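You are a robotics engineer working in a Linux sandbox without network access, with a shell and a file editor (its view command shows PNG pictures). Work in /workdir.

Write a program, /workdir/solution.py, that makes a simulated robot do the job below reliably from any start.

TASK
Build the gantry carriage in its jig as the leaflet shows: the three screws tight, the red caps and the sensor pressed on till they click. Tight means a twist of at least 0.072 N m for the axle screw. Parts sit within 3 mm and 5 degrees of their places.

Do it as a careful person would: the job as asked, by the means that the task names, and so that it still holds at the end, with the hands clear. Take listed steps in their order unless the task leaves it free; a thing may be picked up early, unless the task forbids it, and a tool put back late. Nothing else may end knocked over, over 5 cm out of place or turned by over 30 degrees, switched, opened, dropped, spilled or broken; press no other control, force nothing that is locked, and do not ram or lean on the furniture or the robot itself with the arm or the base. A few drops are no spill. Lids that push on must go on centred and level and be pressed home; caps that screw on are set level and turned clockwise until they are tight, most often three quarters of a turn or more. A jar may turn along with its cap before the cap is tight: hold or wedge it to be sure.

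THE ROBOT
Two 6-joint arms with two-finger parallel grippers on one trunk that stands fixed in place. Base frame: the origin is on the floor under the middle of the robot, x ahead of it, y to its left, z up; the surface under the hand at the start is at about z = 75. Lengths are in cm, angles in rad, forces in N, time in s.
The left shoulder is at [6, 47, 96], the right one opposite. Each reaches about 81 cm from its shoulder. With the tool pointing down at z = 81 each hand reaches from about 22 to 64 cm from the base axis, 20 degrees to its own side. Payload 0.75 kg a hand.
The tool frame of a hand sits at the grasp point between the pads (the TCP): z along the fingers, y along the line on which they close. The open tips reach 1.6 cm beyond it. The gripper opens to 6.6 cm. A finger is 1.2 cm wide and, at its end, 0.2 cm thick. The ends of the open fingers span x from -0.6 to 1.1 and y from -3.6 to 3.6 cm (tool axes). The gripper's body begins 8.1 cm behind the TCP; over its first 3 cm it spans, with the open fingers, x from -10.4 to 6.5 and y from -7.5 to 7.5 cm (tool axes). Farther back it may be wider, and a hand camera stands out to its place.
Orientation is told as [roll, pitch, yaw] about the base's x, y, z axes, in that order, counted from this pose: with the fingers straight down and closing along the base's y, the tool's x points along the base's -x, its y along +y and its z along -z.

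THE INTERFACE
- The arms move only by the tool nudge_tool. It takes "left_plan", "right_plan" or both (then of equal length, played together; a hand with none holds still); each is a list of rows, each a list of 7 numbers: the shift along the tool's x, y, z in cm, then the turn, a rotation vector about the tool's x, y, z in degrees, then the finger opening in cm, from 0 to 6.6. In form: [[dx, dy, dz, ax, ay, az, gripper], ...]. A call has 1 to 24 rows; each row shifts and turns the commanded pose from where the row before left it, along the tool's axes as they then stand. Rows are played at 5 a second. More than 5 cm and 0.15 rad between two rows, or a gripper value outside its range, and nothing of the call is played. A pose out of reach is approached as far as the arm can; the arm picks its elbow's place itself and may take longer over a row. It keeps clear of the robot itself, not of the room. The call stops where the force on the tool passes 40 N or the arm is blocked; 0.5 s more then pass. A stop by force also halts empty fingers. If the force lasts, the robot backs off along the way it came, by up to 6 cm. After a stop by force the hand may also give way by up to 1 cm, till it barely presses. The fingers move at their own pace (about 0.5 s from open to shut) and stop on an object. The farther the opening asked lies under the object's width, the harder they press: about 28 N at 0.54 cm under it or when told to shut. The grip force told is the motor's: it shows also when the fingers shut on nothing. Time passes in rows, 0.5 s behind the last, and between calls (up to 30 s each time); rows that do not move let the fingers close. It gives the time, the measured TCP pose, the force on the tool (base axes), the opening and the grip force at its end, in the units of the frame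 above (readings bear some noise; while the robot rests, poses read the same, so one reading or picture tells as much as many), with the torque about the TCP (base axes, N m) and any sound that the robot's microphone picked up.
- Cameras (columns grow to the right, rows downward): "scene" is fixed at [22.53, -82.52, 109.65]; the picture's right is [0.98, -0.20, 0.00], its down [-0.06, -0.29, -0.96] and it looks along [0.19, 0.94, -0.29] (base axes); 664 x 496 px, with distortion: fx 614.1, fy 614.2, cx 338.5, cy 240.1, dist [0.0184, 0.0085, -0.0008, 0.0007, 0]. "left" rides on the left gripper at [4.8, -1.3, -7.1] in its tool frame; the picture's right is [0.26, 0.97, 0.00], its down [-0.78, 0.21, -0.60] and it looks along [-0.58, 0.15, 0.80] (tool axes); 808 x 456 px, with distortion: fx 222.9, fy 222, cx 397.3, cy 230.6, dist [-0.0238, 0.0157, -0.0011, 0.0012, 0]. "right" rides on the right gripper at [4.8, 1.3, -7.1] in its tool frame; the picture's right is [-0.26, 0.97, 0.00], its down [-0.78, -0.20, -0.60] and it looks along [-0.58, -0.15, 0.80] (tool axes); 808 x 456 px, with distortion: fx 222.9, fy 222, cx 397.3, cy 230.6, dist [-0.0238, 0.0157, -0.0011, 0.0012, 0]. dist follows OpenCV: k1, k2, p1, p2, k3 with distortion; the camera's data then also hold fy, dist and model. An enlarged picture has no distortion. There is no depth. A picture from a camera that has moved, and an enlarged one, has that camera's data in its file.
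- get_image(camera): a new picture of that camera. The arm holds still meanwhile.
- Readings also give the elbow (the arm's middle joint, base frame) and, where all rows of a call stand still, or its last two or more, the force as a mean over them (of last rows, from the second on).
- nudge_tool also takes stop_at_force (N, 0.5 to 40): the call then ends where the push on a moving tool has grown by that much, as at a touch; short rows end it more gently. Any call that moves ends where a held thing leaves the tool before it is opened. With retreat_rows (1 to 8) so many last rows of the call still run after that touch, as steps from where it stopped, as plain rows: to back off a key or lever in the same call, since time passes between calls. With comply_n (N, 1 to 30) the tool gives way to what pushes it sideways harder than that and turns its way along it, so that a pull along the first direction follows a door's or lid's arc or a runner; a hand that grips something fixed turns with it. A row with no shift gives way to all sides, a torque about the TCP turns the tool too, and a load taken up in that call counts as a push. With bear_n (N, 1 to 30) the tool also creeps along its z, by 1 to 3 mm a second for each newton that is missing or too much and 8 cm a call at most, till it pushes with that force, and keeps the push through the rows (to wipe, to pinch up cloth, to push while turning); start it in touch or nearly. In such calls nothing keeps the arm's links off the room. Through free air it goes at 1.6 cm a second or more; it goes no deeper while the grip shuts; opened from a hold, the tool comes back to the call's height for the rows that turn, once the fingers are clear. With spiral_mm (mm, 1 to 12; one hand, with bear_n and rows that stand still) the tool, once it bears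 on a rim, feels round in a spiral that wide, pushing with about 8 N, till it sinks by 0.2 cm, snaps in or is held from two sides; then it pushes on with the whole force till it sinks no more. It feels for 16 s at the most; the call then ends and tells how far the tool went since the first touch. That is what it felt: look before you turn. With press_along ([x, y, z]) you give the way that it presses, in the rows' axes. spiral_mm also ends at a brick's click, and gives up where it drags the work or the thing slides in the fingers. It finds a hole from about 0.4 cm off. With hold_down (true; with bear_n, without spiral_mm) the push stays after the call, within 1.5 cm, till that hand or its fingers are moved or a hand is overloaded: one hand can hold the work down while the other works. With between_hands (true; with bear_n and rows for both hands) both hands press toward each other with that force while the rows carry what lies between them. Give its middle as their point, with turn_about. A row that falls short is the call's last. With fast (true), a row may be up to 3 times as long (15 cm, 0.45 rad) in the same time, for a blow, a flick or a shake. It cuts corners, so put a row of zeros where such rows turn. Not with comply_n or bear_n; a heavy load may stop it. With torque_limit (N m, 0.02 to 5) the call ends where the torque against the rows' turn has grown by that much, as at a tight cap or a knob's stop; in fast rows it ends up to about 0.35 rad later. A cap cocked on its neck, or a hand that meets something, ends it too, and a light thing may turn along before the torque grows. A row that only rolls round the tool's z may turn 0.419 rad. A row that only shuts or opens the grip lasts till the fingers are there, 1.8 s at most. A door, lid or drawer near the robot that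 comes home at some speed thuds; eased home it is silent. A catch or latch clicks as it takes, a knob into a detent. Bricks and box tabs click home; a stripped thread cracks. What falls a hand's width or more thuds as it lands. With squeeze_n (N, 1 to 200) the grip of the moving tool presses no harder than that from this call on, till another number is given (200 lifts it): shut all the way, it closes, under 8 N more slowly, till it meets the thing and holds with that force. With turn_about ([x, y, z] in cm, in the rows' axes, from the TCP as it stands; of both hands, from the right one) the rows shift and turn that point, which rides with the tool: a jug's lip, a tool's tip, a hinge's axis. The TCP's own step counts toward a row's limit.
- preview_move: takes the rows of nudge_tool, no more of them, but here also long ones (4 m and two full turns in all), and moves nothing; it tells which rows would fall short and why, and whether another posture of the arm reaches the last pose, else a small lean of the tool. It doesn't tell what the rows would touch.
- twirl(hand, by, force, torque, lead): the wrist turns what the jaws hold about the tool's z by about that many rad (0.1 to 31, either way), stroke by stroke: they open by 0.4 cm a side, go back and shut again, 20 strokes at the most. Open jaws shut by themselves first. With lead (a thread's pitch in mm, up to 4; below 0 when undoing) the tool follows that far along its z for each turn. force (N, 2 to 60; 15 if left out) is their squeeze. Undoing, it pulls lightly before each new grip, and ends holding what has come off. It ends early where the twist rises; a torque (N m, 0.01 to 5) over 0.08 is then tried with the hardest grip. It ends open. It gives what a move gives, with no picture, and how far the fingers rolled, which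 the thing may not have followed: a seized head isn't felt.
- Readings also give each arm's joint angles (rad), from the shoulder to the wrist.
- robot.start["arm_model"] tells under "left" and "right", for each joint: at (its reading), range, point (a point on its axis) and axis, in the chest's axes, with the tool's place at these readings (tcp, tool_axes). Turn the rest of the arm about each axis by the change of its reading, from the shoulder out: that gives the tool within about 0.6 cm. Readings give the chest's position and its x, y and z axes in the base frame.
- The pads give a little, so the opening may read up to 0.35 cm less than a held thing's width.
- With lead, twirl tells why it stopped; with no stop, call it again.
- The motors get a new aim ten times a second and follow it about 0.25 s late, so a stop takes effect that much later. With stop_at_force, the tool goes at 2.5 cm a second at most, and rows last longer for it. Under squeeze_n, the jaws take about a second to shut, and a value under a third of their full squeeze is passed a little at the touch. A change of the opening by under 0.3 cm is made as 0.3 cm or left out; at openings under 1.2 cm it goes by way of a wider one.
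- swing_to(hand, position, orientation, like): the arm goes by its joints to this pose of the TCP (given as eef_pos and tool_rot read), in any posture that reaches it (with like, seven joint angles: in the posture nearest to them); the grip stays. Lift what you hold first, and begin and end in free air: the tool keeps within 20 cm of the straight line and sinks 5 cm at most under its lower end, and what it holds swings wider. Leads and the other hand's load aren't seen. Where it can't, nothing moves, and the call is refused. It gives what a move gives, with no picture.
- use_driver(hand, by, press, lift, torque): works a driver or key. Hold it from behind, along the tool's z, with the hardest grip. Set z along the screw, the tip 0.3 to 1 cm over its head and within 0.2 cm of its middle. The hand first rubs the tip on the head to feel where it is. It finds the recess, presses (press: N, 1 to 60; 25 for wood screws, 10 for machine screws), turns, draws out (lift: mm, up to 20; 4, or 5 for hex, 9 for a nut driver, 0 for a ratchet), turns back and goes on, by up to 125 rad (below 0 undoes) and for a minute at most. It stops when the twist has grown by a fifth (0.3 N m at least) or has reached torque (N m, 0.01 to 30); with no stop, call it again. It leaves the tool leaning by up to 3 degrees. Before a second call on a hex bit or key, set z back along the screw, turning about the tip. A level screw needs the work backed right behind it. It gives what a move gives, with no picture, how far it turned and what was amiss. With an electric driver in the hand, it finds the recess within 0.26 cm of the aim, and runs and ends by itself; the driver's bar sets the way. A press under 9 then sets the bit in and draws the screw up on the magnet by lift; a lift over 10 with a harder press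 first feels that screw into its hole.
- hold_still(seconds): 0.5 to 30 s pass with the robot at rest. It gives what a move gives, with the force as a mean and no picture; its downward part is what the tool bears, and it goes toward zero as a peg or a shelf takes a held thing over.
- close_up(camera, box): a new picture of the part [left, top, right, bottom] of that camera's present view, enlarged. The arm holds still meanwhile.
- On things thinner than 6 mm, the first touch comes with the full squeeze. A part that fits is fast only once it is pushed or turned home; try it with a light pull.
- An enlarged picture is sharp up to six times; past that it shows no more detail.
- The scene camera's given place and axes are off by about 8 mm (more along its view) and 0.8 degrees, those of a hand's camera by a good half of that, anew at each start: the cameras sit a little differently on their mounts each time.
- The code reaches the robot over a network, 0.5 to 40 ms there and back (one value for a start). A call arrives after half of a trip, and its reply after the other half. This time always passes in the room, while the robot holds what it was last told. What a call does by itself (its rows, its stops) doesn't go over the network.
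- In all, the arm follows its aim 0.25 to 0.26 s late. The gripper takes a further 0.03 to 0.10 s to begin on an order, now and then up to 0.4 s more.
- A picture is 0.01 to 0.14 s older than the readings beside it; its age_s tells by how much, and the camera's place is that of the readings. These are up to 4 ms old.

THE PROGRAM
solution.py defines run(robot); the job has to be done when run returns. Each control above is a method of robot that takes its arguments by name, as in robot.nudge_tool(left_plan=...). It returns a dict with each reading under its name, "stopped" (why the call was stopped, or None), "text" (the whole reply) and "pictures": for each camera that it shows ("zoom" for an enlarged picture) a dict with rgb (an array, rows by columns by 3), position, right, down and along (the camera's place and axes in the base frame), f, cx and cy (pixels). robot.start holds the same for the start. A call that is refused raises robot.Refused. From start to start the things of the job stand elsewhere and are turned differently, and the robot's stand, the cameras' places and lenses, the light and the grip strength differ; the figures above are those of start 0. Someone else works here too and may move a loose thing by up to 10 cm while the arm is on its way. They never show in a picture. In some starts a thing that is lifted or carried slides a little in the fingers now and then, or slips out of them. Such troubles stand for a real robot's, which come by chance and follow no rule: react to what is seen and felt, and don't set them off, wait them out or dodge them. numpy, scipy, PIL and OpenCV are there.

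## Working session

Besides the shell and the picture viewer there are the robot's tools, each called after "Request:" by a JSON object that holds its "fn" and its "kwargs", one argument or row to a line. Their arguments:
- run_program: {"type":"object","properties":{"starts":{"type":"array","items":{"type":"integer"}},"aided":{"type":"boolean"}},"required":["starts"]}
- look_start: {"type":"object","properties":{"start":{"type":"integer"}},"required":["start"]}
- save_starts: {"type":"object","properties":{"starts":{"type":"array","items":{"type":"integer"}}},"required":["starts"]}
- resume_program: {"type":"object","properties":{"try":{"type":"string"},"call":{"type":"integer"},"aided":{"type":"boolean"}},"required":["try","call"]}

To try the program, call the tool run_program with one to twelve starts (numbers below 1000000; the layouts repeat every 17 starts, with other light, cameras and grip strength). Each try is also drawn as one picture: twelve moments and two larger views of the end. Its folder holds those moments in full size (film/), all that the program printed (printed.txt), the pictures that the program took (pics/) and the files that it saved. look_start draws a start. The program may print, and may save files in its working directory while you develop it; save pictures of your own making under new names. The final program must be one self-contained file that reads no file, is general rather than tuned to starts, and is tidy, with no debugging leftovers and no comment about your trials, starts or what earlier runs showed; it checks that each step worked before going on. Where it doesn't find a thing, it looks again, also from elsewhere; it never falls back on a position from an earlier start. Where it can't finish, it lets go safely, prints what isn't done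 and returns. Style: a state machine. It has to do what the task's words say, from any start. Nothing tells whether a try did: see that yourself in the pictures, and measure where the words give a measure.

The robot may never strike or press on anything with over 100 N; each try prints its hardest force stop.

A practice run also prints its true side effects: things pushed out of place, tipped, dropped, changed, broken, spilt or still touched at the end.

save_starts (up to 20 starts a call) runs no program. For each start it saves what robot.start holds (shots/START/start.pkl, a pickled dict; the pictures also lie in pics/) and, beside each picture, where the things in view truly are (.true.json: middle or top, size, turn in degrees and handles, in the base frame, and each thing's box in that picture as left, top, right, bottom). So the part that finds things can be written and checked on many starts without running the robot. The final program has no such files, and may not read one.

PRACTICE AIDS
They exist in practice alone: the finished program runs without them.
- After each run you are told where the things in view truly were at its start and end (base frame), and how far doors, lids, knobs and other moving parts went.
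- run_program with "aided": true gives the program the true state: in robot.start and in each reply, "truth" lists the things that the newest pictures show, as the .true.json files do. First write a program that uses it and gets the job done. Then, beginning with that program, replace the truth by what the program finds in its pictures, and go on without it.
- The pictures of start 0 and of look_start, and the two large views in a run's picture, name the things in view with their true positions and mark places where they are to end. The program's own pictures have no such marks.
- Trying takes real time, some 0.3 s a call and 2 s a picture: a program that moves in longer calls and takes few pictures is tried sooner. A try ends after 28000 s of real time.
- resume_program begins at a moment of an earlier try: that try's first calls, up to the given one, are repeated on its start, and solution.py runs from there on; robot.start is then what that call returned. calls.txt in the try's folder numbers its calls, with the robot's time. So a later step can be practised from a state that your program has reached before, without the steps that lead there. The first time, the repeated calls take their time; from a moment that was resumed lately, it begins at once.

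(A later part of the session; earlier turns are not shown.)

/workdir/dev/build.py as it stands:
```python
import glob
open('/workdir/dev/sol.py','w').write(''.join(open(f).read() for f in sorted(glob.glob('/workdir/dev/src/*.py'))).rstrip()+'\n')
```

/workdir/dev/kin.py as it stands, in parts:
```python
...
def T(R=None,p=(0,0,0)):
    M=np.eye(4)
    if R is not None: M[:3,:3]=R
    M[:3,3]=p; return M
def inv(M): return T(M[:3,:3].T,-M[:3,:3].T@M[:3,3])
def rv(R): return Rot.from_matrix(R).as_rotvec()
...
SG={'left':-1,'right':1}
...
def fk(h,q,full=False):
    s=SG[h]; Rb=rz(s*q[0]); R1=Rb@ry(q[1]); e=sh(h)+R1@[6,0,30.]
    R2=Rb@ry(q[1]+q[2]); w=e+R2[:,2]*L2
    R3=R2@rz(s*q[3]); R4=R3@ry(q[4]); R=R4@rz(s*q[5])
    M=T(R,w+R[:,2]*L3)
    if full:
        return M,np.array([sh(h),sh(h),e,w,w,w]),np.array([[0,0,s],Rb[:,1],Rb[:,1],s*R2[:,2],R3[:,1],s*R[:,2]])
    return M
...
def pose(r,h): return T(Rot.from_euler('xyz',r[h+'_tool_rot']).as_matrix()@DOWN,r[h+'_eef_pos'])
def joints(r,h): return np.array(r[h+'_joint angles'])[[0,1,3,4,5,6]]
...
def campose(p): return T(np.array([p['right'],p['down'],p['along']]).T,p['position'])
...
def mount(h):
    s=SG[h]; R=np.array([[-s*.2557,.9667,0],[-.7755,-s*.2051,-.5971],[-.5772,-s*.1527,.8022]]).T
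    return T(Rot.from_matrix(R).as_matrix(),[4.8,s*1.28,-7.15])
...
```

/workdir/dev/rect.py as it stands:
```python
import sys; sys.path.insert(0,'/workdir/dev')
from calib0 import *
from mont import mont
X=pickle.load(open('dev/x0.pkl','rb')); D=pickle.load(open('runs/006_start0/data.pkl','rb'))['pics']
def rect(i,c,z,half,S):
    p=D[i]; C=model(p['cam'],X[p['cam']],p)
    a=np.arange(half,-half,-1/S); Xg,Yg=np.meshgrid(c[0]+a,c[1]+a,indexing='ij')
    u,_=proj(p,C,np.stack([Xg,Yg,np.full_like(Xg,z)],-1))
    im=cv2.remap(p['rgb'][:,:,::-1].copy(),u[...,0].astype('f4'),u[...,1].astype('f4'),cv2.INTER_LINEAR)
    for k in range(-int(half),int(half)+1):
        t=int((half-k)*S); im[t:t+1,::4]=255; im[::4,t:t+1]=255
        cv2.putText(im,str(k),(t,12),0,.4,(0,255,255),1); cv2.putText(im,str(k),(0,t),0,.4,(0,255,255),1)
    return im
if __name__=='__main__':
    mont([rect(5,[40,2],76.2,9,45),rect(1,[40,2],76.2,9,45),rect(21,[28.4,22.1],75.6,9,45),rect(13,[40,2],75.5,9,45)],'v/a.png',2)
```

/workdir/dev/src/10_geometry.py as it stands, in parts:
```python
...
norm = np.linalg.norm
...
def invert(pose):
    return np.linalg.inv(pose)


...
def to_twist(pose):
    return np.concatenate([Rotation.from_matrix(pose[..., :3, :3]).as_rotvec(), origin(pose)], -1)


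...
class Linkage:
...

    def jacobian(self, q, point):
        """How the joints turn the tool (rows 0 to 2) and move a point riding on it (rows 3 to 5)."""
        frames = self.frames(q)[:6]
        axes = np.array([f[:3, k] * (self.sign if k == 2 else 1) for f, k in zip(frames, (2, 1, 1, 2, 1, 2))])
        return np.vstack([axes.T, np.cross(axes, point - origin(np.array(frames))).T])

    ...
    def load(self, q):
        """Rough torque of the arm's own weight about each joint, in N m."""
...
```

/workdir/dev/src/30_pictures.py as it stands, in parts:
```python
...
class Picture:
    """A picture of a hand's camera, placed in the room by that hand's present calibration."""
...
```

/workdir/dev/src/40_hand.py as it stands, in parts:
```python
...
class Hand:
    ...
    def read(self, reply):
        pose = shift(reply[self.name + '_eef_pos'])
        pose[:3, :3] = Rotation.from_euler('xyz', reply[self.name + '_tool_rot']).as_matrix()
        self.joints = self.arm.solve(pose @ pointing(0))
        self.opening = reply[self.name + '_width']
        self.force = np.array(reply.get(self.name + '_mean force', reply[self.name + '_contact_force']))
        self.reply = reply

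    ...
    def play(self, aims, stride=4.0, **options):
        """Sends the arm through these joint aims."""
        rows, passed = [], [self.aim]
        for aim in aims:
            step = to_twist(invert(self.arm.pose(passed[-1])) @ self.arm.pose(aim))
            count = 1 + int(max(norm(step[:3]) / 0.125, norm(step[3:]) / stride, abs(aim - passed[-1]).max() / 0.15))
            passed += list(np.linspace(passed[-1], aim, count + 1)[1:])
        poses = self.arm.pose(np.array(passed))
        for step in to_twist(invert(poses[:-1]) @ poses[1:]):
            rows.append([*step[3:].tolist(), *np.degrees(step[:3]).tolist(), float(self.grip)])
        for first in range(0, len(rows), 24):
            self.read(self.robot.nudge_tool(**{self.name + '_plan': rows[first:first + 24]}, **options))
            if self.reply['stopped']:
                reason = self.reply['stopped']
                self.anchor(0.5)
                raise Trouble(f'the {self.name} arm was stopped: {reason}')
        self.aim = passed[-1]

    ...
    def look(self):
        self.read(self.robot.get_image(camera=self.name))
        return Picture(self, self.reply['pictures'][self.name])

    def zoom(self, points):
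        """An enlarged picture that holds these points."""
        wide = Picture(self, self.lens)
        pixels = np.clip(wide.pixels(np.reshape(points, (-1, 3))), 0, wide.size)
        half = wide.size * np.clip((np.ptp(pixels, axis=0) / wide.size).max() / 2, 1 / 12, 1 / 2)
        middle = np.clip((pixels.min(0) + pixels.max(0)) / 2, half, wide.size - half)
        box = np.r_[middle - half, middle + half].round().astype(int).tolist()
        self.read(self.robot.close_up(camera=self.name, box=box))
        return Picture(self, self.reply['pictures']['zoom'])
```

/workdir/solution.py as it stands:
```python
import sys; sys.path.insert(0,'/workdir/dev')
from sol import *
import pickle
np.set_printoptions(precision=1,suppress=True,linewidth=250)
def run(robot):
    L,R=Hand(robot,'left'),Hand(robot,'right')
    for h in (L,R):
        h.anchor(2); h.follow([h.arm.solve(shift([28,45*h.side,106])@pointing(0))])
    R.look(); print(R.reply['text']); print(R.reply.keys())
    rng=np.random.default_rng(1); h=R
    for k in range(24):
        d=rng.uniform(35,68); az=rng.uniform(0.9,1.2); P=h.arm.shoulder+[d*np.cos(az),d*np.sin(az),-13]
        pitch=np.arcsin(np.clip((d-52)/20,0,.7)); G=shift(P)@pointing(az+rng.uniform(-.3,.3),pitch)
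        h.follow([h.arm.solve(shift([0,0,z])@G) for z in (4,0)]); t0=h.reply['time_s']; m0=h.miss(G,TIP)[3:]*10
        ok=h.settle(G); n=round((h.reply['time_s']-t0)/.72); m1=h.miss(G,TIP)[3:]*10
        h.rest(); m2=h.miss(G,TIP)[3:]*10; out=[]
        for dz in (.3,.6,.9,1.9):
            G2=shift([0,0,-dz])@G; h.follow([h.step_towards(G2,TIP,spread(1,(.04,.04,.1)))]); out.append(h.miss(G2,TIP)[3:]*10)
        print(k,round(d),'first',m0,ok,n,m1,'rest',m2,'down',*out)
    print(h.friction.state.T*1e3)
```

View /workdir/start0/pics/000_scene.png

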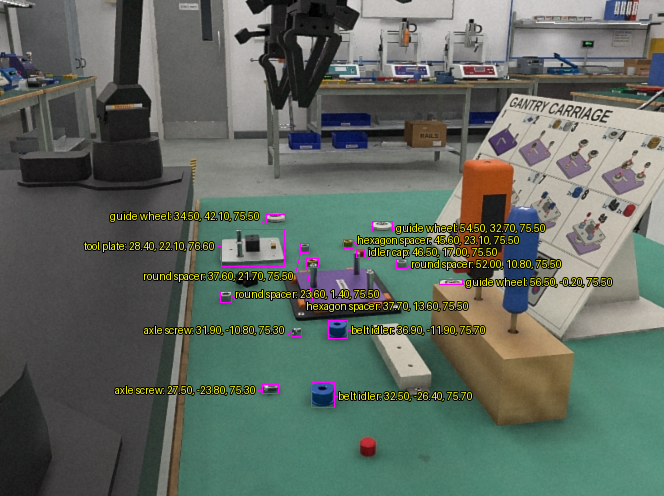

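View /workdir/start0/pics/000_right.png

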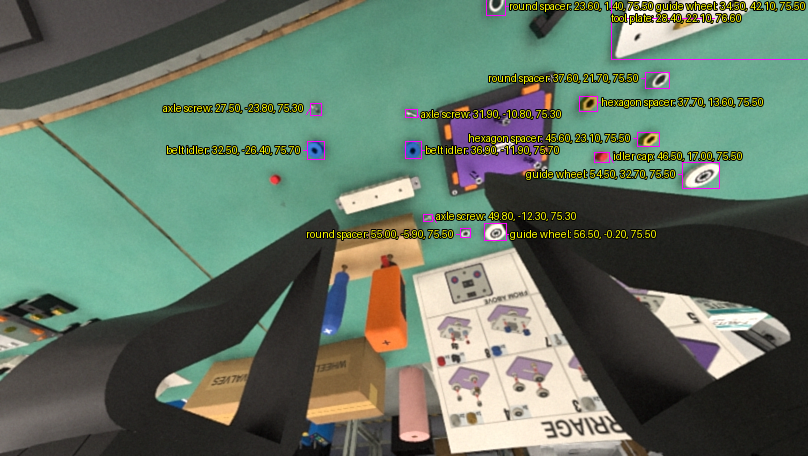

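```bash
cd /workdir; ls runs runs/010* runs/007*; cat runs/010_start20/calls.txt 2>/dev/null | cut -c1-300 | head -20; cat dev/geo2.py | head -60; cat dev/geo6.py | head -40; cat dev/geo4.py | head -40
```

```text
runs:
002_start0
003_start0
004_start0
005_start0
006_start0
007_start0
008_start0
009_start0
010_start0
010_start20

runs/007_start0:
calls.txt
data.pkl
film
film.png
pics
printed.txt
solution.py

runs/010_start0:
calls.txt
film
film.png
pics
printed.txt
solution.py

runs/010_start20:
calls.txt
film
film.png
pics
printed.txt
solution.py
1 0.8 s swing_to
2 2.8 s nudge_tool
3 3.6 s swing_to
from geo import *
import json
def ld(f):
    p=json.load(open(f+'.json')); p['rgb']=cv2.imread(f+'.png')[:,:,::-1].copy(); return p
def jig(g):
    S=[(slab(14.4,16.4,0,g['bz'],.6,.04),'dark'),(slab(11,13,g['bz'],g['pz'],.75,.05),None)]
    for sx in(-1,1):
        for sy in(-1,1):
            S+=[(slab(g['cw'],g['cl'],g['bz']-g['cb'],g['cz'],0,g['cc'],(sx*g['c1x'],sy*g['c1y'])),'orange'),(slab(g['cl'],g['cw'],g['bz']-g['cb'],g['cz'],0,g['cc'],(sx*g['c2x'],sy*g['c2y'])),'orange')]
    L=[(lift(oblong(11-2*g['pe'],13-2*g['pe'],g['pr']-g['pe']),g['pz']-g['pd']),'purple'),(lift(oblong(g['lx'],g['ly'],0,(g['lc'],0)),g['pz']+.01),'light')]
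    for c in((g['tx'],g['ty']),(g['tx'],-g['ty']),(-g['tx2'],0)):
        S+=[(lathe([(g['tr'],g['pz']),(g['tr'],g['tz']-g['tc']),(g['tr']-g['tc'],g['tz'])],c=c),'any')]
    return S,L
def plate(g):
    S=[(slab(10.4,12.4,0,g['pz'],g['pr'],g['pc']),'light'),(slab(g['bx'],g['by'],g['pz']-.1,g['bz'],g['br'],g['bch'],(g['bc'],0)),'dark'),(slab(g['sx'],g['sy'],g['pz']-g['sb'],g['sz'],0,g['sch'],(g['sc'],0)),'gold')]
    S[0]=(S[0][0],None)
    L=[(lift(oblong(10.4-2*g['pe'],12.4-2*g['pe'],g['pr']-g['pe']),g['pz']),'light')]
    for c in((g['tx'],g['ty']),(g['tx'],-g['ty']),(-g['tx2'],0)): L+=[(lift(circle(g['th'],24,c),g['pz']),'any')]
    for c in((g['ix'],g['iy']),(g['ix'],-g['iy'])):
        S+=[(lathe([(g['ir'],g['pz']+.15),(g['ir'],g['iz']-g['ic']),(g['ir']-g['ic'],g['iz'])],c=c),'any'),(lathe([(g['fr'],g['pz']),(g['fr'],g['fz'])],c=c),'any')]
    return S,L
if __name__=='__main__':
    sig=np.r_[[.02]*3,[.5]*3]
    g=dict(bz=.5,pz=1.3,pr=.75,pd=.0,pe=.0,cw=.8,cl=2,cz=1.2,cc=.1,cb=0.,c1x=5.95,c1y=4.7,c2x=3.7,c2y=6.95,lx=1.1,ly=4.4,lc=.6,tx=3.6,ty=4.2,tx2=3.6,tr=.5,tz=4.6,tc=.12)
    W=T(None,[39.5,.8,75]); P=[D[i] for i in(1,5,9,13,17,2,18)]; C0=[inv(model(p['cam'],X0[p['cam']],p))@W for p in P]
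    for f in('runs/003_start0/pics/009_zoom','runs/002_start0/pics/004_zoom'):
        p=ld(f); X=inv(campose(p))@W; r=fit(View(p),Model(*jig(g)),X,np.r_[[.01]*3,[1]*3],R=14,shift=130); P.append(p); C0.append(r['X'])
    Cs=C0[-1]@inv(W)
    refine(jig,g,[k for k in g if k not in('pd',)],P,W,sig,shift=30,C0=C0)
    g=dict(pz=.55,pr=.65,pc=.04,pe=.02,bx=2.4,by=3.6,bz=2.6,br=.25,bc=.2,bch=.06,sx=.7,sy=1.33,sz=1.3,sb=.05,sch=.08,sc=3.8,tx=3.6,ty=4.2,tx2=3.6,th=.34,ix=-2,iy=3.8,ir=.4,iz=3.1,ic=.12,fr=.6,fz=.75)
    W=T(rz(np.radians(-1.4)),[28.45,22.1,75]); P=[D[i] for i in(21,26,31,36,41,27,28,47)]; C0=[inv(model(p['cam'],X0[p['cam']],p))@W for p in P]
    p=ld('runs/003_start0/pics/008_zoom'); P.append(p); C0.append(Cs@W)
    refine(plate,g,[k for k in g if k not in('pc','pz')],P,W,sig,show='v/b.png',C0=C0)
from geo2 import *
def box(a,b,z0,z1,c,cy=0):
    P=[]
    for k in range(3):
        h=np.array([a/2,b/2,(z1-z0)/2])-c; h[k]+=c
        P+=[h*[i,j,l]+[0,cy,(z0+z1)/2] for i in(-1,1) for j in(-1,1) for l in(-1,1)]
    return np.array(P)
def sensor(g):
    S=[(box(g['t'],g['w'],0,g['h0'],g['c']),'dark')]+[(box(g['t'],g['pw'],g['h0'],g['h'],g['c2'],s*g['py']),'dark') for s in(-1,1)]
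    return S,[(lift(oblong(g['sx'],g['sy']),0)[::-1],'any')]+[(lift(circle(g['lr'],16,(0,s*g['py'])),g['h']+g['lz']),'red') for s in(-1,1)]
refine(sensor,dict(t=1.55,w=2.8,h0=1.05,h=2.2,c=.05,c2=.08,pw=.95,py=.92,sx=.95,sy=1.55,lr=.15,lz=.03),['t','w','h0','h','c','c2','pw','py','sx','sy','lr'],[D[i] for i in(51,53,55,57,59)],T(rz(np.radians(-144))@ry(np.pi/2),[26.7,7.2,75.78])@T(None,[0,0,-1.1]),np.r_[[.01]*3,[.06]*3],rounds=6,show='v/b.png',R=8)
ims=[]
for i,c in((85,(435,235)),(87,(460,220)),(89,(440,250)),(97,(450,245)),(99,(440,230)),(101,(450,235))):
    im=D[i]['rgb'][c[1]-100:c[1]+100,c[0]-110:c[0]+110].astype('f4'); ims.append(cv2.resize(np.clip((im-20)*1.6,0,255).astype('u1')[:,:,::-1],None,fx=3,fy=3,interpolation=cv2.INTER_CUBIC))
mont(ims,'v/a.png',3)
from geo2 import *
sig=np.r_[[.005]*3,[.3]*3]
def rnd(g): return [(lathe([(.8-g['c'],0),(.8,g['c']),(.8,1-g['c']),(.8-g['c'],1)]),'mat')],[(lift(circle(g['ro']),1),'light'),(lift(circle(g['ri']),1),'any')]
def hexa(g): return [(lathe([(g['r']-g['c'],0),(g['r'],g['c']),(g['r'],1-g['c']),(g['r']-g['c'],1)],6),'gold')],[(lift(circle(g['ri'],6),1),'any')]
def wheel(g): return [(lathe([(g['rt'],0),(g['r'],g['a']),(g['r'],1.1-g['a']),(g['rt'],1.1)]),'mat')],[(lift(circle(g['r1']),1.1),'dark'),(lift(circle(g['r2']),1.1),'light')]
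def cap(g): return [(lathe([(g['r']-g['c0'],0),(g['r'],g['c0']),(g['r'],g['h']-g['c']),(g['r']-g['c'],g['h'])]),'red')],[(lift(circle(g['r']-g['c']),g['h']),'light')]
def idler(g): return [(lathe([(g['r']-.03,0),(g['r'],.03),(g['r'],g['a']),(g['rw'],g['b'])]),'blue'),(lathe([(g['r']-.03,1.4),(g['r'],1.37),(g['r'],1.4-g['a']),(g['rw'],1.4-g['b'])]),'blue'),(lathe([(g['rw'],g['b']),(g['rw'],1.4-g['b'])]),None)],[(lift(circle(g['ri']),1.4),'any')]
def sensor(g):
    S=[(slab(g['t'],g['w'],0,g['h0'],0,g['c']),'dark')]+[(slab(g['t'],g['pw'],g['h0'],g['h'],0,g['c'],(0,s*(g['w']-g['pw'])/2)),'dark') for s in(-1,1)]
    return S,[(lift(oblong(g['sx'],g['sy']),0)[::-1],'any')]+[(lift(circle(g['lr'],16,(0,s*g['ly'])),g['h']+g['lz']),'red') for s in(-1,1)]
out=[]
def go(b,g,fix,I,W,sig=sig,**k):
    refine(b,g,[k for k in g if k not in fix],[D[i] for i in I],W,sig,**k); out.append(cv2.imread('v/a.png'))
go(rnd,dict(c=.04,ro=.76,ri=.6),[],(61,63,65),T(None,[37.6,21.7,75]))
go(hexa,dict(r=.98,c=.04,ri=.68),[],(67,69,71),T(rz(np.radians(127)),[45.6,23.1,75]))
go(wheel,dict(r=1.95,rt=1.6,a=.35,r1=1.12,r2=.72),['r'],(73,75,77),T(None,[34.5,42.1,75]))
go(cap,dict(r=.7,c0=.03,c=.12,h=1.1),['r'],(79,81,83),T(None,[46.5,17,75]))
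go(idler,dict(r=1.2,a=.1,b=.2,rw=1.05,ri=.5),['r'],(91,93,95),T(None,[32.5,-26.4,75]))
cv2.imwrite('v/c.png',np.vstack([cv2.resize(o,None,fx=.8,fy=.8) for o in out]))
from rect import rect
cv2.imwrite('v/d.png',rect(50,[25.6,8.5],76.6,4,60))
```

```bash
cd /workdir; cat runs/007_start0/solution.py | head -70; python3 - <<'E'
import pickle,numpy as np
D=pickle.load(open('runs/007_start0/data.pkl','rb'))
print(type(D),len(D)); print({k:(v if k!='rgb' else v.shape) for k,v in D[1].items()})
S=pickle.load(open('shots/0/start.pkl','rb'))
print(S.keys()); print({k:(v if k!='rgb' else v.shape) for k,v in S['pictures']['left'].items()})
E
```

```text
import sys; sys.path.insert(0,'/workdir/dev')
from kin import *
np.set_printoptions(precision=2,suppress=True,linewidth=200)
def run(robot):
    g=Rig(robot)
    g.goto('left',tool([25,40,108],0))
    h='right'
    # fingers against the bare mat
    for h,P,yaw in (('right',[30,-42,84],-60),('left',[42,36,86],0)):
        g.goto(h,tool([P[0],P[1],100],yaw)); g.goto(h,tool(P,yaw,15))
        for w in (6.6,4.5,3,1.5,0):
            g.play(h,[g.cmd[h]]*3,w); print(h,w,g.r[h+'_width'])
            g.pic(h,None,'fw'); g.pic(h,[265,130,535,282],'fz')
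            if w<2: g.pic(h,[333,160,468,236],'fzz')
        g.goto(h,tool([P[0],P[1],100],yaw),6.6)
    h='right'
    for yaw in (0,-90,90):
        for w in (6.6,1.0):
            M=tool([30,-45,92],yaw); g.goto(h,cmd0(h,M),w); g.play(h,[g.cmd[h]]*3)
            zoom_at(g,'scene',[30,-45,102],30,'body'); zoom_at(g,'scene',[30,-45,94],9,'tip')
    # dead band
    h='right'; rng=np.random.default_rng(0)
    g.goto(h,tool([38,-5,90],50,10)); g.goto(h,tool([38,-5,86],50,10))
    q0=ik(h,g.cmd[h])
    for k in range(60):
        d=rng.normal(size=6)*(0.015 if k<30 else .006)
        g.play(h,[fk(h,q0+d)]+[fk(h,q0+d)]*(k%3))
        print(k,d*1e3,(ik(h,pose(g.r,h))-q0-d)*1e3,g.r[h+'_contact_force'],g.r[h+'_ft_torque'])
        if k%10==9:
            r=robot.hold_still(seconds=2); print('   rest',(ik(h,pose(r,h))-q0-d)*1e3,r[h+'_contact_force'],r[h+'_ft_torque'])
    g.save()
<class 'dict'> 2Traceback (most recent call last):
  File "<stdin>", line 3, in <module>
KeyError: 1
```

```bash
cd /workdir; cat dev/kin.py | head -120; python3 - <<'E'
import pickle,numpy as np
D=pickle.load(open('runs/007_start0/data.pkl','rb'))
print(D.keys())
S=pickle.load(open('shots/0/start.pkl','rb'))
print(S.keys()); print({k:(v if k!='rgb' else v.shape) for k,v in S['pictures']['left'].items()})
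E
```

```text
import numpy as np, cv2, pickle, time
from scipy.spatial.transform import Rotation as Rot
DOWN=np.diag([-1.,1,-1])
def rx(a): c,s=np.cos(a),np.sin(a); return np.array([[1,0,0],[0,c,-s],[0,s,c]])
def ry(a): c,s=np.cos(a),np.sin(a); return np.array([[c,0,s],[0,1,0],[-s,0,c]])
def rz(a): c,s=np.cos(a),np.sin(a); return np.array([[c,-s,0],[s,c,0],[0,0,1]])
def T(R=None,p=(0,0,0)):
    M=np.eye(4)
    if R is not None: M[:3,:3]=R
    M[:3,3]=p; return M
def inv(M): return T(M[:3,:3].T,-M[:3,:3].T@M[:3,3])
def rv(R): return Rot.from_matrix(R).as_rotvec()
def rm(v): return Rot.from_rotvec(v).as_matrix()
def ap(M,P): return np.asarray(P)@M[:3,:3].T+M[:3,3]
SG={'left':-1,'right':1}
L1=np.hypot(30,6); A1=np.arctan2(6,30); L2=30.; L3=19.97
def sh(h): return np.array([6,-47.*SG[h],96])
def fk(h,q,full=False):
    s=SG[h]; Rb=rz(s*q[0]); R1=Rb@ry(q[1]); e=sh(h)+R1@[6,0,30.]
    R2=Rb@ry(q[1]+q[2]); w=e+R2[:,2]*L2
    R3=R2@rz(s*q[3]); R4=R3@ry(q[4]); R=R4@rz(s*q[5])
    M=T(R,w+R[:,2]*L3)
    if full:
        return M,np.array([sh(h),sh(h),e,w,w,w]),np.array([[0,0,s],Rb[:,1],Rb[:,1],s*R2[:,2],R3[:,1],s*R[:,2]])
    return M
def jac(h,q):
    M,P,A=fk(h,q,True)
    return np.vstack([np.cross(A,M[:3,3]-P).T,A.T])
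def ik(h,M):
    s=SG[h]; w=M[:3,3]-L3*M[:3,2]-sh(h)
    az=np.arctan2(w[1],w[0]); r=np.hypot(w[0],w[1]); d=np.linalg.norm(w)
    c=(d*d-L1*L1-L2*L2)/(2*L1*L2)
    if abs(c)>1: return None
    b=np.arccos(c); a=np.arctan2(r,w[2])-np.arctan2(L2*np.sin(b),L1+L2*np.cos(b))
    q2=a-A1; q3=b+A1
    W=(rz(az)@ry(q2+q3)).T@M[:3,:3]
    return np.array([s*az,q2,q3,s*np.arctan2(W[1,2],W[0,2]),np.arccos(np.clip(W[2,2],-1,1)),s*np.arctan2(W[2,1],-W[2,0])])
def pose(r,h): return T(Rot.from_euler('xyz',r[h+'_tool_rot']).as_matrix()@DOWN,r[h+'_eef_pos'])
def joints(r,h): return np.array(r[h+'_joint angles'])[[0,1,3,4,5,6]]
def tool(p,yaw=0,pitch=0,roll=0): return T(rz(np.radians(yaw))@ry(np.radians(pitch))@rx(np.radians(roll))@DOWN,p)
def campose(p): return T(np.array([p['right'],p['down'],p['along']]).T,p['position'])
def row(A,B,g):
    D=inv(A)@B
    return [*map(float,D[:3,3]),*map(float,np.degrees(rv(D[:3,:3]))),float(g)]
class Rig:
    def __init__(s,robot):
        s.robot=robot; s.r=robot.start; s.log=[]; s.pics=[]
        s.cmd={h:pose(s.r,h) for h in SG}; s.g={h:6.6 for h in SG}
    def play(s,h,poses,g=None,**k):
        if g is not None: s.g[h]=g
        for i in range(0,len(poses),24):
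            rows=[];A=s.cmd[h]
            for B in poses[i:i+24]: rows.append(row(A,B,s.g[h])); A=B
            s.r=s.robot.nudge_tool(**{h+'_plan':rows},**k); s.cmd[h]=A
            s.log.append((h,A,{k:v for k,v in s.r.items() if k not in('pictures',)}))
            if s.r['stopped']: print('STOP',s.r['stopped']); break
        return s.r
    def goto(s,h,M,g=None,step=4,**k):
        q0=ik(h,s.cmd[h]); q1=ik(h,M)
        for n in range(1,200):
            P=[fk(h,q0+(q1-q0)*i/n) for i in range(n+1)]
            R=np.array([row(a,b,0) for a,b in zip(P,P[1:])])
            if np.linalg.norm(R[:,:3],axis=1).max()<step and np.linalg.norm(R[:,3:6],axis=1).max()<8: break
        return s.play(h,P[1:],g,**k)
    def pic(s,cam,box=None,tag=''):
        r=s.robot.get_image(camera=cam) if box is None else s.robot.close_up(camera=cam,box=[int(b) for b in box])
        p=dict(r['pictures'][cam if box is None else 'zoom']); p.update(cam=cam,tag=tag,box=box,truth=r.get('truth'),r={k:v for k,v in s.r.items() if k!='pictures'})
        s.pics.append(p); return p
    def save(s):
        pickle.dump(dict(log=s.log,pics=s.pics),open('data.pkl','wb'))
def proj(p,C,P):
    q=ap(inv(C),P); x=q[...,0]/q[...,2]; y=q[...,1]/q[...,2]
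    if 'dist' in p:
        k1,k2,p1,p2,k3=p['dist']; r2=x*x+y*y; g=1+k1*r2+k2*r2*r2
        x,y=x*g+2*p1*x*y+p2*(r2+2*x*x), y*g+p1*(r2+2*y*y)+2*p2*x*y
    return np.stack([p['f']*x+p['cx'], p.get('fy',p['f'])*y+p['cy']],-1), q[...,2]
def mount(h):
    s=SG[h]; R=np.array([[-s*.2557,.9667,0],[-.7755,-s*.2051,-.5971],[-.5772,-s*.1527,.8022]]).T
    return T(Rot.from_matrix(R).as_matrix(),[4.8,s*1.28,-7.15])
OFF0={'left':np.radians([-0.116,-0.174,0.377,0.882,-0.849,-1.6]),'right':np.radians([-1.285,-0.163,0.172,3.292,0.347,0.6])}
def true0(h,M): return fk(h,ik(h,M)+OFF0[h])
def cmd0(h,M):
    q=ik(h,M); return None if q is None else fk(h,q-OFF0[h])
def zoom_at(g,h,P,size,tag,C=None):
    w=g.robot.start['pictures'][h]
    if C is None: C=campose(w) if h=='scene' else true0(h,pose(g.r,h))@mount(h)
    u,z=proj(w,C,np.array(P,float)); H,W=w['rgb'].shape[:2]
    hh=max(size/2*w['f']/z,H/12); ww=hh*W/H
    b=np.clip([u[0]-ww,u[1]-hh,u[0]+ww,u[1]+hh],0,[W,H,W,H])
    return g.pic(h,np.round(b),tag)
def aim(P,d,yaw,pitch,h):
    R=tool([0,0,0],yaw,pitch)[:3,:3]; v=np.array([-.35,-SG[h]*.1,.93]); v/=np.linalg.norm(v)
    return T(R,np.array(P)-R@(mount(h)[:3,3]+d*v))
dict_keys(['log', 'pics'])
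dict_keys(['stopped', 'text', 'time_s', 'left_eef_pos', 'left_tool_rot', 'left_contact_force', 'left_ft_torque', 'left_width', 'left_grip_force', 'left_joint angles', 'left_elbow', 'right_eef_pos', 'right_tool_rot', 'right_contact_force', 'right_ft_torque', 'right_width', 'right_grip_force', 'right_joint angles', 'right_elbow', 'chest position', 'chest axes', 'pictures', 'arm_model'])
{'position': array([ 28.22,  11.71, 109.24]), 'right': array([-0.2524,  0.9675,  0.0192]), 'down': array([0.7836, 0.1927, 0.5906]), 'along': array([ 0.5677,  0.1641, -0.8067]), 'f': 222.9, 'cx': 397.3, 'cy': 230.6, 'fy': 222.0, 'dist': array([-0.0238,  0.0157, -0.0011,  0.0012,  0.    ]), 'model': 'radial', 'age_s': 0.046, 'rgb': (456, 808, 3)}
```

```bash
cd /workdir; cat > dev/an6.py <<'E'
import sys; sys.path.insert(0,'dev')
from kin import *
np.set_printoptions(precision=3,suppress=True,linewidth=200)
D=pickle.load(open('runs/007_start0/data.pkl','rb'))
for p in D['pics']:
    if p['cam']=='scene': continue
    h=p['cam']; M=inv(pose(p['r'],h))@campose(p)
    print(h,p['tag'],M[:3,3],np.degrees(rv(mount(h)[:3,:3].T@M[:3,:3])), p['position'], p['r'][h+'_eef_pos'])
for s in range(6):
    S=pickle.load(open(f'shots/{s}/start.pkl','rb'))
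    for h in SG:
        M=inv(pose(S,h))@campose(S['pictures'][h]); print(s,h,M[:3,3],np.degrees(rv(mount(h)[:3,:3].T@M[:3,:3])))
print(D['log'][5][2]['text'])
E
python3 dev/an6.py
```

```text
right fw [ 4.676  1.405 -7.159] [ 0.044  0.009 -0.024] [ 30.26 -38.78  92.47] [30.46, -41.69, 84.31]
right fz [ 4.676  1.405 -7.159] [ 0.044  0.009 -0.024] [ 30.26 -38.78  92.47] [30.46, -41.69, 84.31]
right fw [ 4.7    1.395 -7.168] [-0.004  0.046  0.075] [ 30.2  -38.87  92.45] [30.39, -41.75, 84.26]
right fz [ 4.7    1.395 -7.168] [-0.004  0.046  0.075] [ 30.2  -38.87  92.45] [30.39, -41.75, 84.26]
right fw [ 4.684  1.406 -7.164] [-0.035 -0.001  0.014] [ 30.18 -38.9   92.43] [30.36, -41.78, 84.25]
right fz [ 4.684  1.406 -7.164] [-0.035 -0.001  0.014] [ 30.18 -38.9   92.43] [30.36, -41.78, 84.25]
right fw [ 4.68   1.403 -7.178] [0.037 0.007 0.033] [ 30.19 -38.92  92.43] [30.37, -41.8, 84.24]
right fz [ 4.68   1.403 -7.178] [0.037 0.004 0.032] [ 30.19 -38.92  92.43] [30.37, -41.8, 84.24]
right fzz [ 4.68   1.403 -7.178] [0.037 0.004 0.032] [ 30.19 -38.92  92.43] [30.37, -41.8, 84.24]
right fw [ 4.701  1.373 -7.175] [-0.013  0.034  0.122] [ 30.16 -38.93  92.42] [30.37, -41.82, 84.23]
right fz [ 4.701  1.373 -7.175] [-0.013  0.034  0.122] [ 30.16 -38.93  92.42] [30.37, -41.82, 84.23]
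right fzz [ 4.701  1.373 -7.175] [-0.013  0.034  0.122] [ 30.16 -38.93  92.42] [30.37, -41.82, 84.23]
left fw [ 4.764 -1.25  -7.233] [0.006 0.066 0.006] [39.11 34.28 94.39] [41.91, 35.43, 86.18]
left fz [ 4.764 -1.25  -7.233] [0.006 0.066 0.006] [39.11 34.28 94.39] [41.91, 35.43, 86.18]
left fw [ 4.754 -1.252 -7.226] [-0.002  0.037 -0.027] [39.1  34.28 94.37] [41.88, 35.4, 86.16]
left fz [ 4.754 -1.252 -7.226] [-0.002  0.037 -0.027] [39.1  34.28 94.37] [41.88, 35.4, 86.16]
left fw [ 4.762 -1.262 -7.228] [-0.072  0.056 -0.011] [39.1  34.3  94.34] [41.87, 35.43, 86.12]
left fz [ 4.762 -1.262 -7.228] [-0.072  0.056 -0.011] [39.1  34.3  94.34] [41.87, 35.43, 86.12]
left fw [ 4.764 -1.238 -7.214] [-0.064 -0.01  -0.056] [39.07 34.33 94.33] [41.83, 35.45, 86.12]
left fz [ 4.764 -1.228 -7.215] [-0.064 -0.01  -0.056] [39.07 34.34 94.33] [41.83, 35.45, 86.12]
left fzz [ 4.764 -1.228 -7.215] [-0.064 -0.01  -0.056] [39.07 34.34 94.33] [41.83, 35.45, 86.12]
left fw [ 4.77  -1.22  -7.217] [ 0.003 -0.046  0.014] [39.03 34.37 94.29] [41.77, 35.49, 86.07]
left fz [ 4.77  -1.22  -7.217] [ 0.003 -0.046  0.014] [39.03 34.37 94.29] [41.77, 35.49, 86.07]
left fzz [ 4.77  -1.22  -7.217] [ 0.003 -0.046  0.014] [39.03 34.37 94.29] [41.77, 35.49, 86.07]
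0 left [ 4.741 -1.216 -7.215] [ 0.037  0.011 -0.047]
0 right [ 4.606  1.218 -7.121] [-0.026  0.034 -0.008]
1 left [ 4.749 -1.317 -7.231] [ 0.002 -0.095  0.006]
1 right [ 4.75   1.087 -7.144] [-0.031 -0.131  0.025]
2 left [ 4.771 -1.234 -7.183] [-0.023 -0.03  -0.155]
2 right [ 4.681  1.224 -7.148] [-0.036  0.018  0.003]
3 left [ 4.833 -1.323 -7.19 ] [ 0.017  0.013 -0.022]
3 right [ 4.926  1.283 -7.135] [ 0.021 -0.033 -0.02 ]
4 left [ 4.838 -1.235 -7.184] [ 0.005  0.014 -0.044]
4 right [ 4.751  1.428 -7.127] [ 0.019 -0.063  0.051]
5 left [ 4.851 -1.304 -7.156] [ 0.019 -0.003 -0.007]
5 right [ 4.9    1.358 -7.139] [-0.036 -0.013 -0.008]
time_s: 10.0
left_eef_pos: [24.9, 39.91, 107.8]
left_tool_rot: [-0.015, 0.002, 0.003]
left_contact_force: [3.7, -2.6, 1.9]
left_mean force: [2.86, -2.43, 2.02]
left_ft_torque: [0.05, 0.01, 0.09]
left_width: 6.6
left_grip_force: 0.1
left_joint angles: [0.344, -0.522, 0.0, 1.998, 0.016, 1.66, 0.349]
left_elbow: [-3.2, 50.3, 125.0]
right_eef_pos: [30.36, -41.78, 84.25]
right_tool_rot: [0.014, 0.273, -1.039]
right_contact_force: [0.6, 0.1, 1.2]
right_mean force: [0.31, 0.27, 1.27]
right_ft_torque: [0.04, 0.01, 0.0]
right_width: 3.0
right_grip_force: 0.0
right_joint angles: [0.017, 0.03, 0.0, 2.381, 0.318, 0.881, 0.834]
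right_elbow: [12.81, -46.89, 125.78]
right joints allow a turn about the tool's z of: [2.094, -3.84]
chest position: [0.01, 0.01, 96.01]
chest axes: [[1.0, 0.0, 0.0], [0.0, 1.0, 0.0], [0.0, 0.0, 1.0]]
```

```bash
cd /workdir; cat > dev/an6.py <<'E'
import sys; sys.path.insert(0,'dev')
from kin import *
np.set_printoptions(precision=3,suppress=True,linewidth=200)
A={'left':[],'right':[]}
for run in ('005','006','007'):
  D=pickle.load(open(f'runs/{run}_start0/data.pkl','rb'))
  for p in D['pics']:
    if p['cam']=='scene': continue
    h=p['cam']; F=fk(h,joints(p['r'],h)); E=pose(p['r'],h); C=campose(p)@inv(mount(h))
    A[h].append(np.r_[E[:3,3]-F[:3,3],C[:3,3]-F[:3,3],C[:3,3]-E[:3,3],1e3*rv(E[:3,:3]@F[:3,:3].T),1e3*rv(C[:3,:3]@F[:3,:3].T)])
for h in A: print(h,len(A[h]),'\n',np.mean(A[h],0),'\n',np.std(A[h],0))
print(np.array(A['right'])[::3,:9])
B=[]
for s in range(17):
    S=pickle.load(open(f'shots/{s}/start.pkl','rb'))
    for h in SG:
        F=fk(h,joints(S,h)); E=pose(S,h); C=campose(S['pictures'][h])@inv(mount(h))
        B.append(np.r_[E[:3,3]-F[:3,3],C[:3,3]-F[:3,3],C[:3,3]-E[:3,3]])
print(np.mean(B,0),np.std(B,0))
E
python3 dev/an6.py
```

```text
Traceback (most recent call last):
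  File "/workdir/dev/an6.py", line 9, in <module>
    h=p['cam']; F=fk(h,joints(p['r'],h)); E=pose(p['r'],h); C=campose(p)@inv(mount(h))
                              ~^^^^^
KeyError: 'r'
```

```bash
cd /workdir; sed -i "s/if p\['cam'\]=='scene': continue/if p['cam']=='scene' or 'r' not in p: continue/" dev/an6.py; python3 dev/an6.py
```

```text
left 42 
 [-0.025  0.027  0.017  0.042  0.069  0.08   0.067  0.041  0.064 -0.363 -0.393  0.809 -0.165 -1.046  0.716] 
 [0.029 0.026 0.034 0.036 0.032 0.039 0.02  0.021 0.012 1.16  1.115 0.95  0.918 0.856 0.793]
right 42 
 [-0.026 -0.028  0.002  0.155 -0.083  0.004  0.181 -0.055  0.002  0.003 -0.092 -0.924 -0.062 -0.597 -1.679] 
 [0.028 0.021 0.027 0.033 0.032 0.029 0.024 0.02  0.016 1.179 0.824 1.125 0.791 0.661 0.852]
[[-0.075 -0.031 -0.031  0.103 -0.086 -0.023  0.178 -0.056  0.008]
 [-0.014 -0.046  0.004  0.191 -0.081 -0.009  0.205 -0.035 -0.013]
 [ 0.016 -0.072  0.03   0.202 -0.141  0.043  0.186 -0.069  0.013]
 [-0.029 -0.033  0.017  0.19  -0.071  0.023  0.219 -0.038  0.007]
 [-0.04  -0.033 -0.035  0.131 -0.096 -0.013  0.171 -0.063  0.022]
 [-0.036  0.003 -0.013  0.17  -0.037 -0.02   0.206 -0.04  -0.007]
 [ 0.009 -0.022  0.017  0.197 -0.084  0.041  0.188 -0.062  0.024]
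 [-0.047 -0.007  0.054  0.164 -0.064  0.044  0.212 -0.057 -0.01 ]
 [-0.015 -0.086 -0.052  0.179 -0.172 -0.034  0.194 -0.085  0.019]
 [-0.045  0.012 -0.005  0.141 -0.071 -0.004  0.186 -0.083  0.001]
 [-0.021 -0.03  -0.006  0.148 -0.067 -0.03   0.169 -0.037 -0.024]
 [-0.034 -0.026  0.016  0.123 -0.055  0.008  0.157 -0.028 -0.008]
 [-0.053 -0.022  0.003  0.115 -0.061 -0.003  0.168 -0.039 -0.005]
 [-0.001  0.002  0.02   0.137 -0.039  0.02   0.138 -0.041 -0.   ]]
[-0.014 -0.005  0.008 -0.028 -0.011  0.023 -0.014 -0.006  0.014] [0.035 0.042 0.03  0.086 0.098 0.038 0.092 0.085 0.037]
```

```bash
cd /workdir; python3 - <<'E'
import re
p='dev/src/40_hand.py'; s=open(p).read()
a=s.index("        rows, passed = [], [self.aim]"); b=s.index("        for first in range(0, len(rows), 24):")
s=s[:a]+'''        passed = [self.aim]
        for aim in aims:
            steps = self.arm.steps(np.linspace(passed[-1], aim, 21))
            count = 1 + int(20 * max(norm(steps[:, :3], axis=1).max() / 0.14, norm(steps[:, 3:], axis=1).max() / stride))
            passed += list(np.linspace(passed[-1], aim, count + 1)[1:])
        rows = [[*step[3:].tolist(), *np.degrees(step[:3]).tolist(), float(self.grip)]
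                for step in self.arm.steps(np.array(passed))]
'''+s[b:]
s=s.replace('''        self.read(self.robot.get_image(camera=self.name))
        return Picture(self, self.reply['pictures'][self.name])''','''        return Picture(self, self.robot.get_image(camera=self.name)['pictures'][self.name])''')
s=s.replace('''        self.read(self.robot.close_up(camera=self.name, box=box))
        return Picture(self, self.reply['pictures']['zoom'])''','''        return Picture(self, self.robot.close_up(camera=self.name, box=box)['pictures']['zoom'])''')
open(p,'w').write(s)
p='dev/src/10_geometry.py'; s=open(p).read()
s=s.replace('''    def jacobian(self, q, point):''','''    def steps(self, postures):
        """The twists from each posture's tool pose to the next, in the tool's axes."""
        poses = self.pose(postures)
        return to_twist(invert(poses[:-1]) @ poses[1:])

    def jacobian(self, q, point):''')
open(p,'w').write(s)
E
python3 dev/build.py; sed -i "s/    R.look(); print(R.reply\['text'\]); print(R.reply.keys())/    r=robot.get_image(camera='right'); print(r['text']); print(r.keys())/" solution.py
```

```text
(no output)
```

Request:
{"fn": "run_program", "kwargs": {
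  "starts": [20],
  "aided": true
}}

```text
start 20: the program crashed; ended at 133 s after 130 calls; force stops 1, the hardest at 47 N; side effects: none; picture: runs/011_start20/film.png
truly, at the start (base frame, cm): round spacer middle [41.9, -12.4, 75.5], turned -148.0 degrees; round spacer middle [50.8, 17.1, 75.5], turned 27.0 degrees; hexagon spacer middle [63.4, 15.4, 75.5], turned -120.0 degrees; round spacer middle [55.9, -5.3, 75.5], turned -27.0 degrees; round spacer middle [36.8, 34.9, 75.5], turned -85.0 degrees; hexagon spacer middle [61.6, 26.4, 75.5], turned 136.0 degrees; guide wheel middle [61.3, -7.4, 75.5], turned -99.0 degrees; guide wheel middle [60.2, 34.3, 75.5], turned 3.0 degrees; guide wheel middle [60.3, 10.2, 75.5], turned 166.0 degrees; tool plate middle [40.2, 25.1, 76.6], turned -176.0 degrees; belt idler middle [35.2, -27.6, 75.7], turned 113.0 degrees; belt idler middle [60.7, 2.8, 75.7], turned -113.0 degrees; axle screw middle [31.1, 8.4, 75.3], turned -103.0 degrees; axle screw middle [37.1, -13.0, 75.3], turned -38.0 degrees; axle screw middle [42.2, -17.0, 75.3], turned 132.0 degrees; idler cap middle [51.0, -10.2, 75.5], turned 49.0 degrees
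truly, at the end (base frame, cm): round spacer middle [41.9, -12.4, 75.5], turned -148.0 degrees; round spacer middle [50.8, 17.1, 75.5], turned 27.0 degrees; hexagon spacer middle [63.4, 15.4, 75.5], turned -120.0 degrees; round spacer middle [55.9, -5.3, 75.5], turned -27.0 degrees; round spacer middle [36.8, 34.9, 75.5], turned -85.0 degrees; hexagon spacer middle [61.6, 26.4, 75.5], turned 136.0 degrees; guide wheel middle [61.3, -7.4, 75.5], turned -99.0 degrees; guide wheel middle [60.2, 34.3, 75.5], turned 3.0 degrees; guide wheel middle [60.3, 10.2, 75.5], turned 166.0 degrees; tool plate middle [40.2, 25.1, 76.6], turned -176.0 degrees; belt idler middle [35.2, -27.6, 75.7], turned 113.0 degrees; belt idler middle [60.7, 2.8, 75.7], turned -113.0 degrees; axle screw middle [32.0, 5.1, 75.3], turned 131.0 degrees; axle screw middle [37.1, -13.0, 75.3], turned -38.0 degrees; axle screw middle [42.2, -17.0, 75.3], turned 132.0 degrees; idler cap middle [51.0, -10.2, 75.5], turned 49.0 degrees
taken
dict_keys(['stopped', 'text', 'taken', 'truth', 'pictures'])
0 52 first [ 2.2 -0.4  0.7] False 10 [-0.5 -0.4 -0.4] rest [-0.1  0.2 -0.3] down [1.4 1.1 1.7] [-0.1 -0.3  0.6] [-0.7 -1.4 -1.2] [0.5 0.5 2.1]
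1 66 first [0.3 2.8 3.8] True 7 [ 0.2 -0.2  0.5] rest [ 0.3 -0.2  0.5] down [ 0.8 -1.   0.3] [ 0.1  0.2 -0.7] [-0.3 -0.3 -1.3] [0.8 0.8 0.9]
2 62 first [ 2.9 -0.9  0.9] True 4 [-0.2  0.   0.7] rest [-0.3  0.1  0.8] down [1.1 2.  2.6] [ 0.  -1.1 -0.8] [-0.2  0.6  0.6] [-0.2 -0.1  0.1]
3 36 first [  0.8   0.1 -20.9] False 13 [ 14.8  30.7 -21.2] rest [ 26.2  55.9 -35.3] down [ 15.5  31.2 -26.9] [ 23.3  50.5 -29. ] [ 27.4  56.6 -33.5] [ 37.4  79.  -43.1]
4 46 first [31.6 67.6 11.1] False 10 [33.2 71.7 10.9] rest [33.3 71.7 10.9] down [-13.2 -26.7 -21.5] [ -7.7 -14.   -5.4] [ -7.7 -15.4  -9.2] [-0.   0.8  0. ]
5 50 first [-16.1  14.8  18.2] False 13 [ 4.1 13.6  7.2] rest [ 5.9 16.9  8. ] down [8.2 8.6 6. ] [5.4 9.4 6.4] [4.9 6.  6.1] [-0.   1.6 -0.6]
6 42 first [  0.1  -7.5 -19. ] False 12 [-5.4 -8.1 -6.5] rest [-5.1 -8.  -6.9] down [ 8.6 14.6  6.6] [3.8 5.8 4. ] [-0.1  3.2  2.5] [-0.   7.5 -0.7]
7 44 first [17.7  6.8 20.5] False 12 [-2.7 -5.5 -5. ] rest [-2.8 -5.7 -5.5] down [4.1 6.3 2.2] [1.7 5.1 3.3] [1.4 2.4 3.6] [ 1.6  5.  -0.8]
Traceback (most recent call last):
  File "solution.py", line 15, in run
    ok=h.settle(G); n=round((h.reply['time_s']-t0)/.72); m1=h.miss(G,TIP)[3:]*10
  File "/workdir/dev/sol.py", line 542, in settle
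    self.follow([self.step_towards(goal, point, tolerance)])
    ~~~~~~~~~~~^^^^^^^^^^^^^^^^^^^^^^^^^^^^^^^^^^^^^^^^^^^^^
  File "/workdir/dev/sol.py", line 515, in follow
    self.play(aims, stride)
    ~~~~~~~~~^^^^^^^^^^^^^^
  File "/workdir/dev/sol.py", line 499, in play
    raise Trouble(f'the {self.name} arm was stopped: {reason}')
sol.Trouble: the right arm was stopped: stopped in row 3 (right hand): the force on the tool passed its limit at 47 N (the readings are from after the stop); the commanded pose is now the measured one
```

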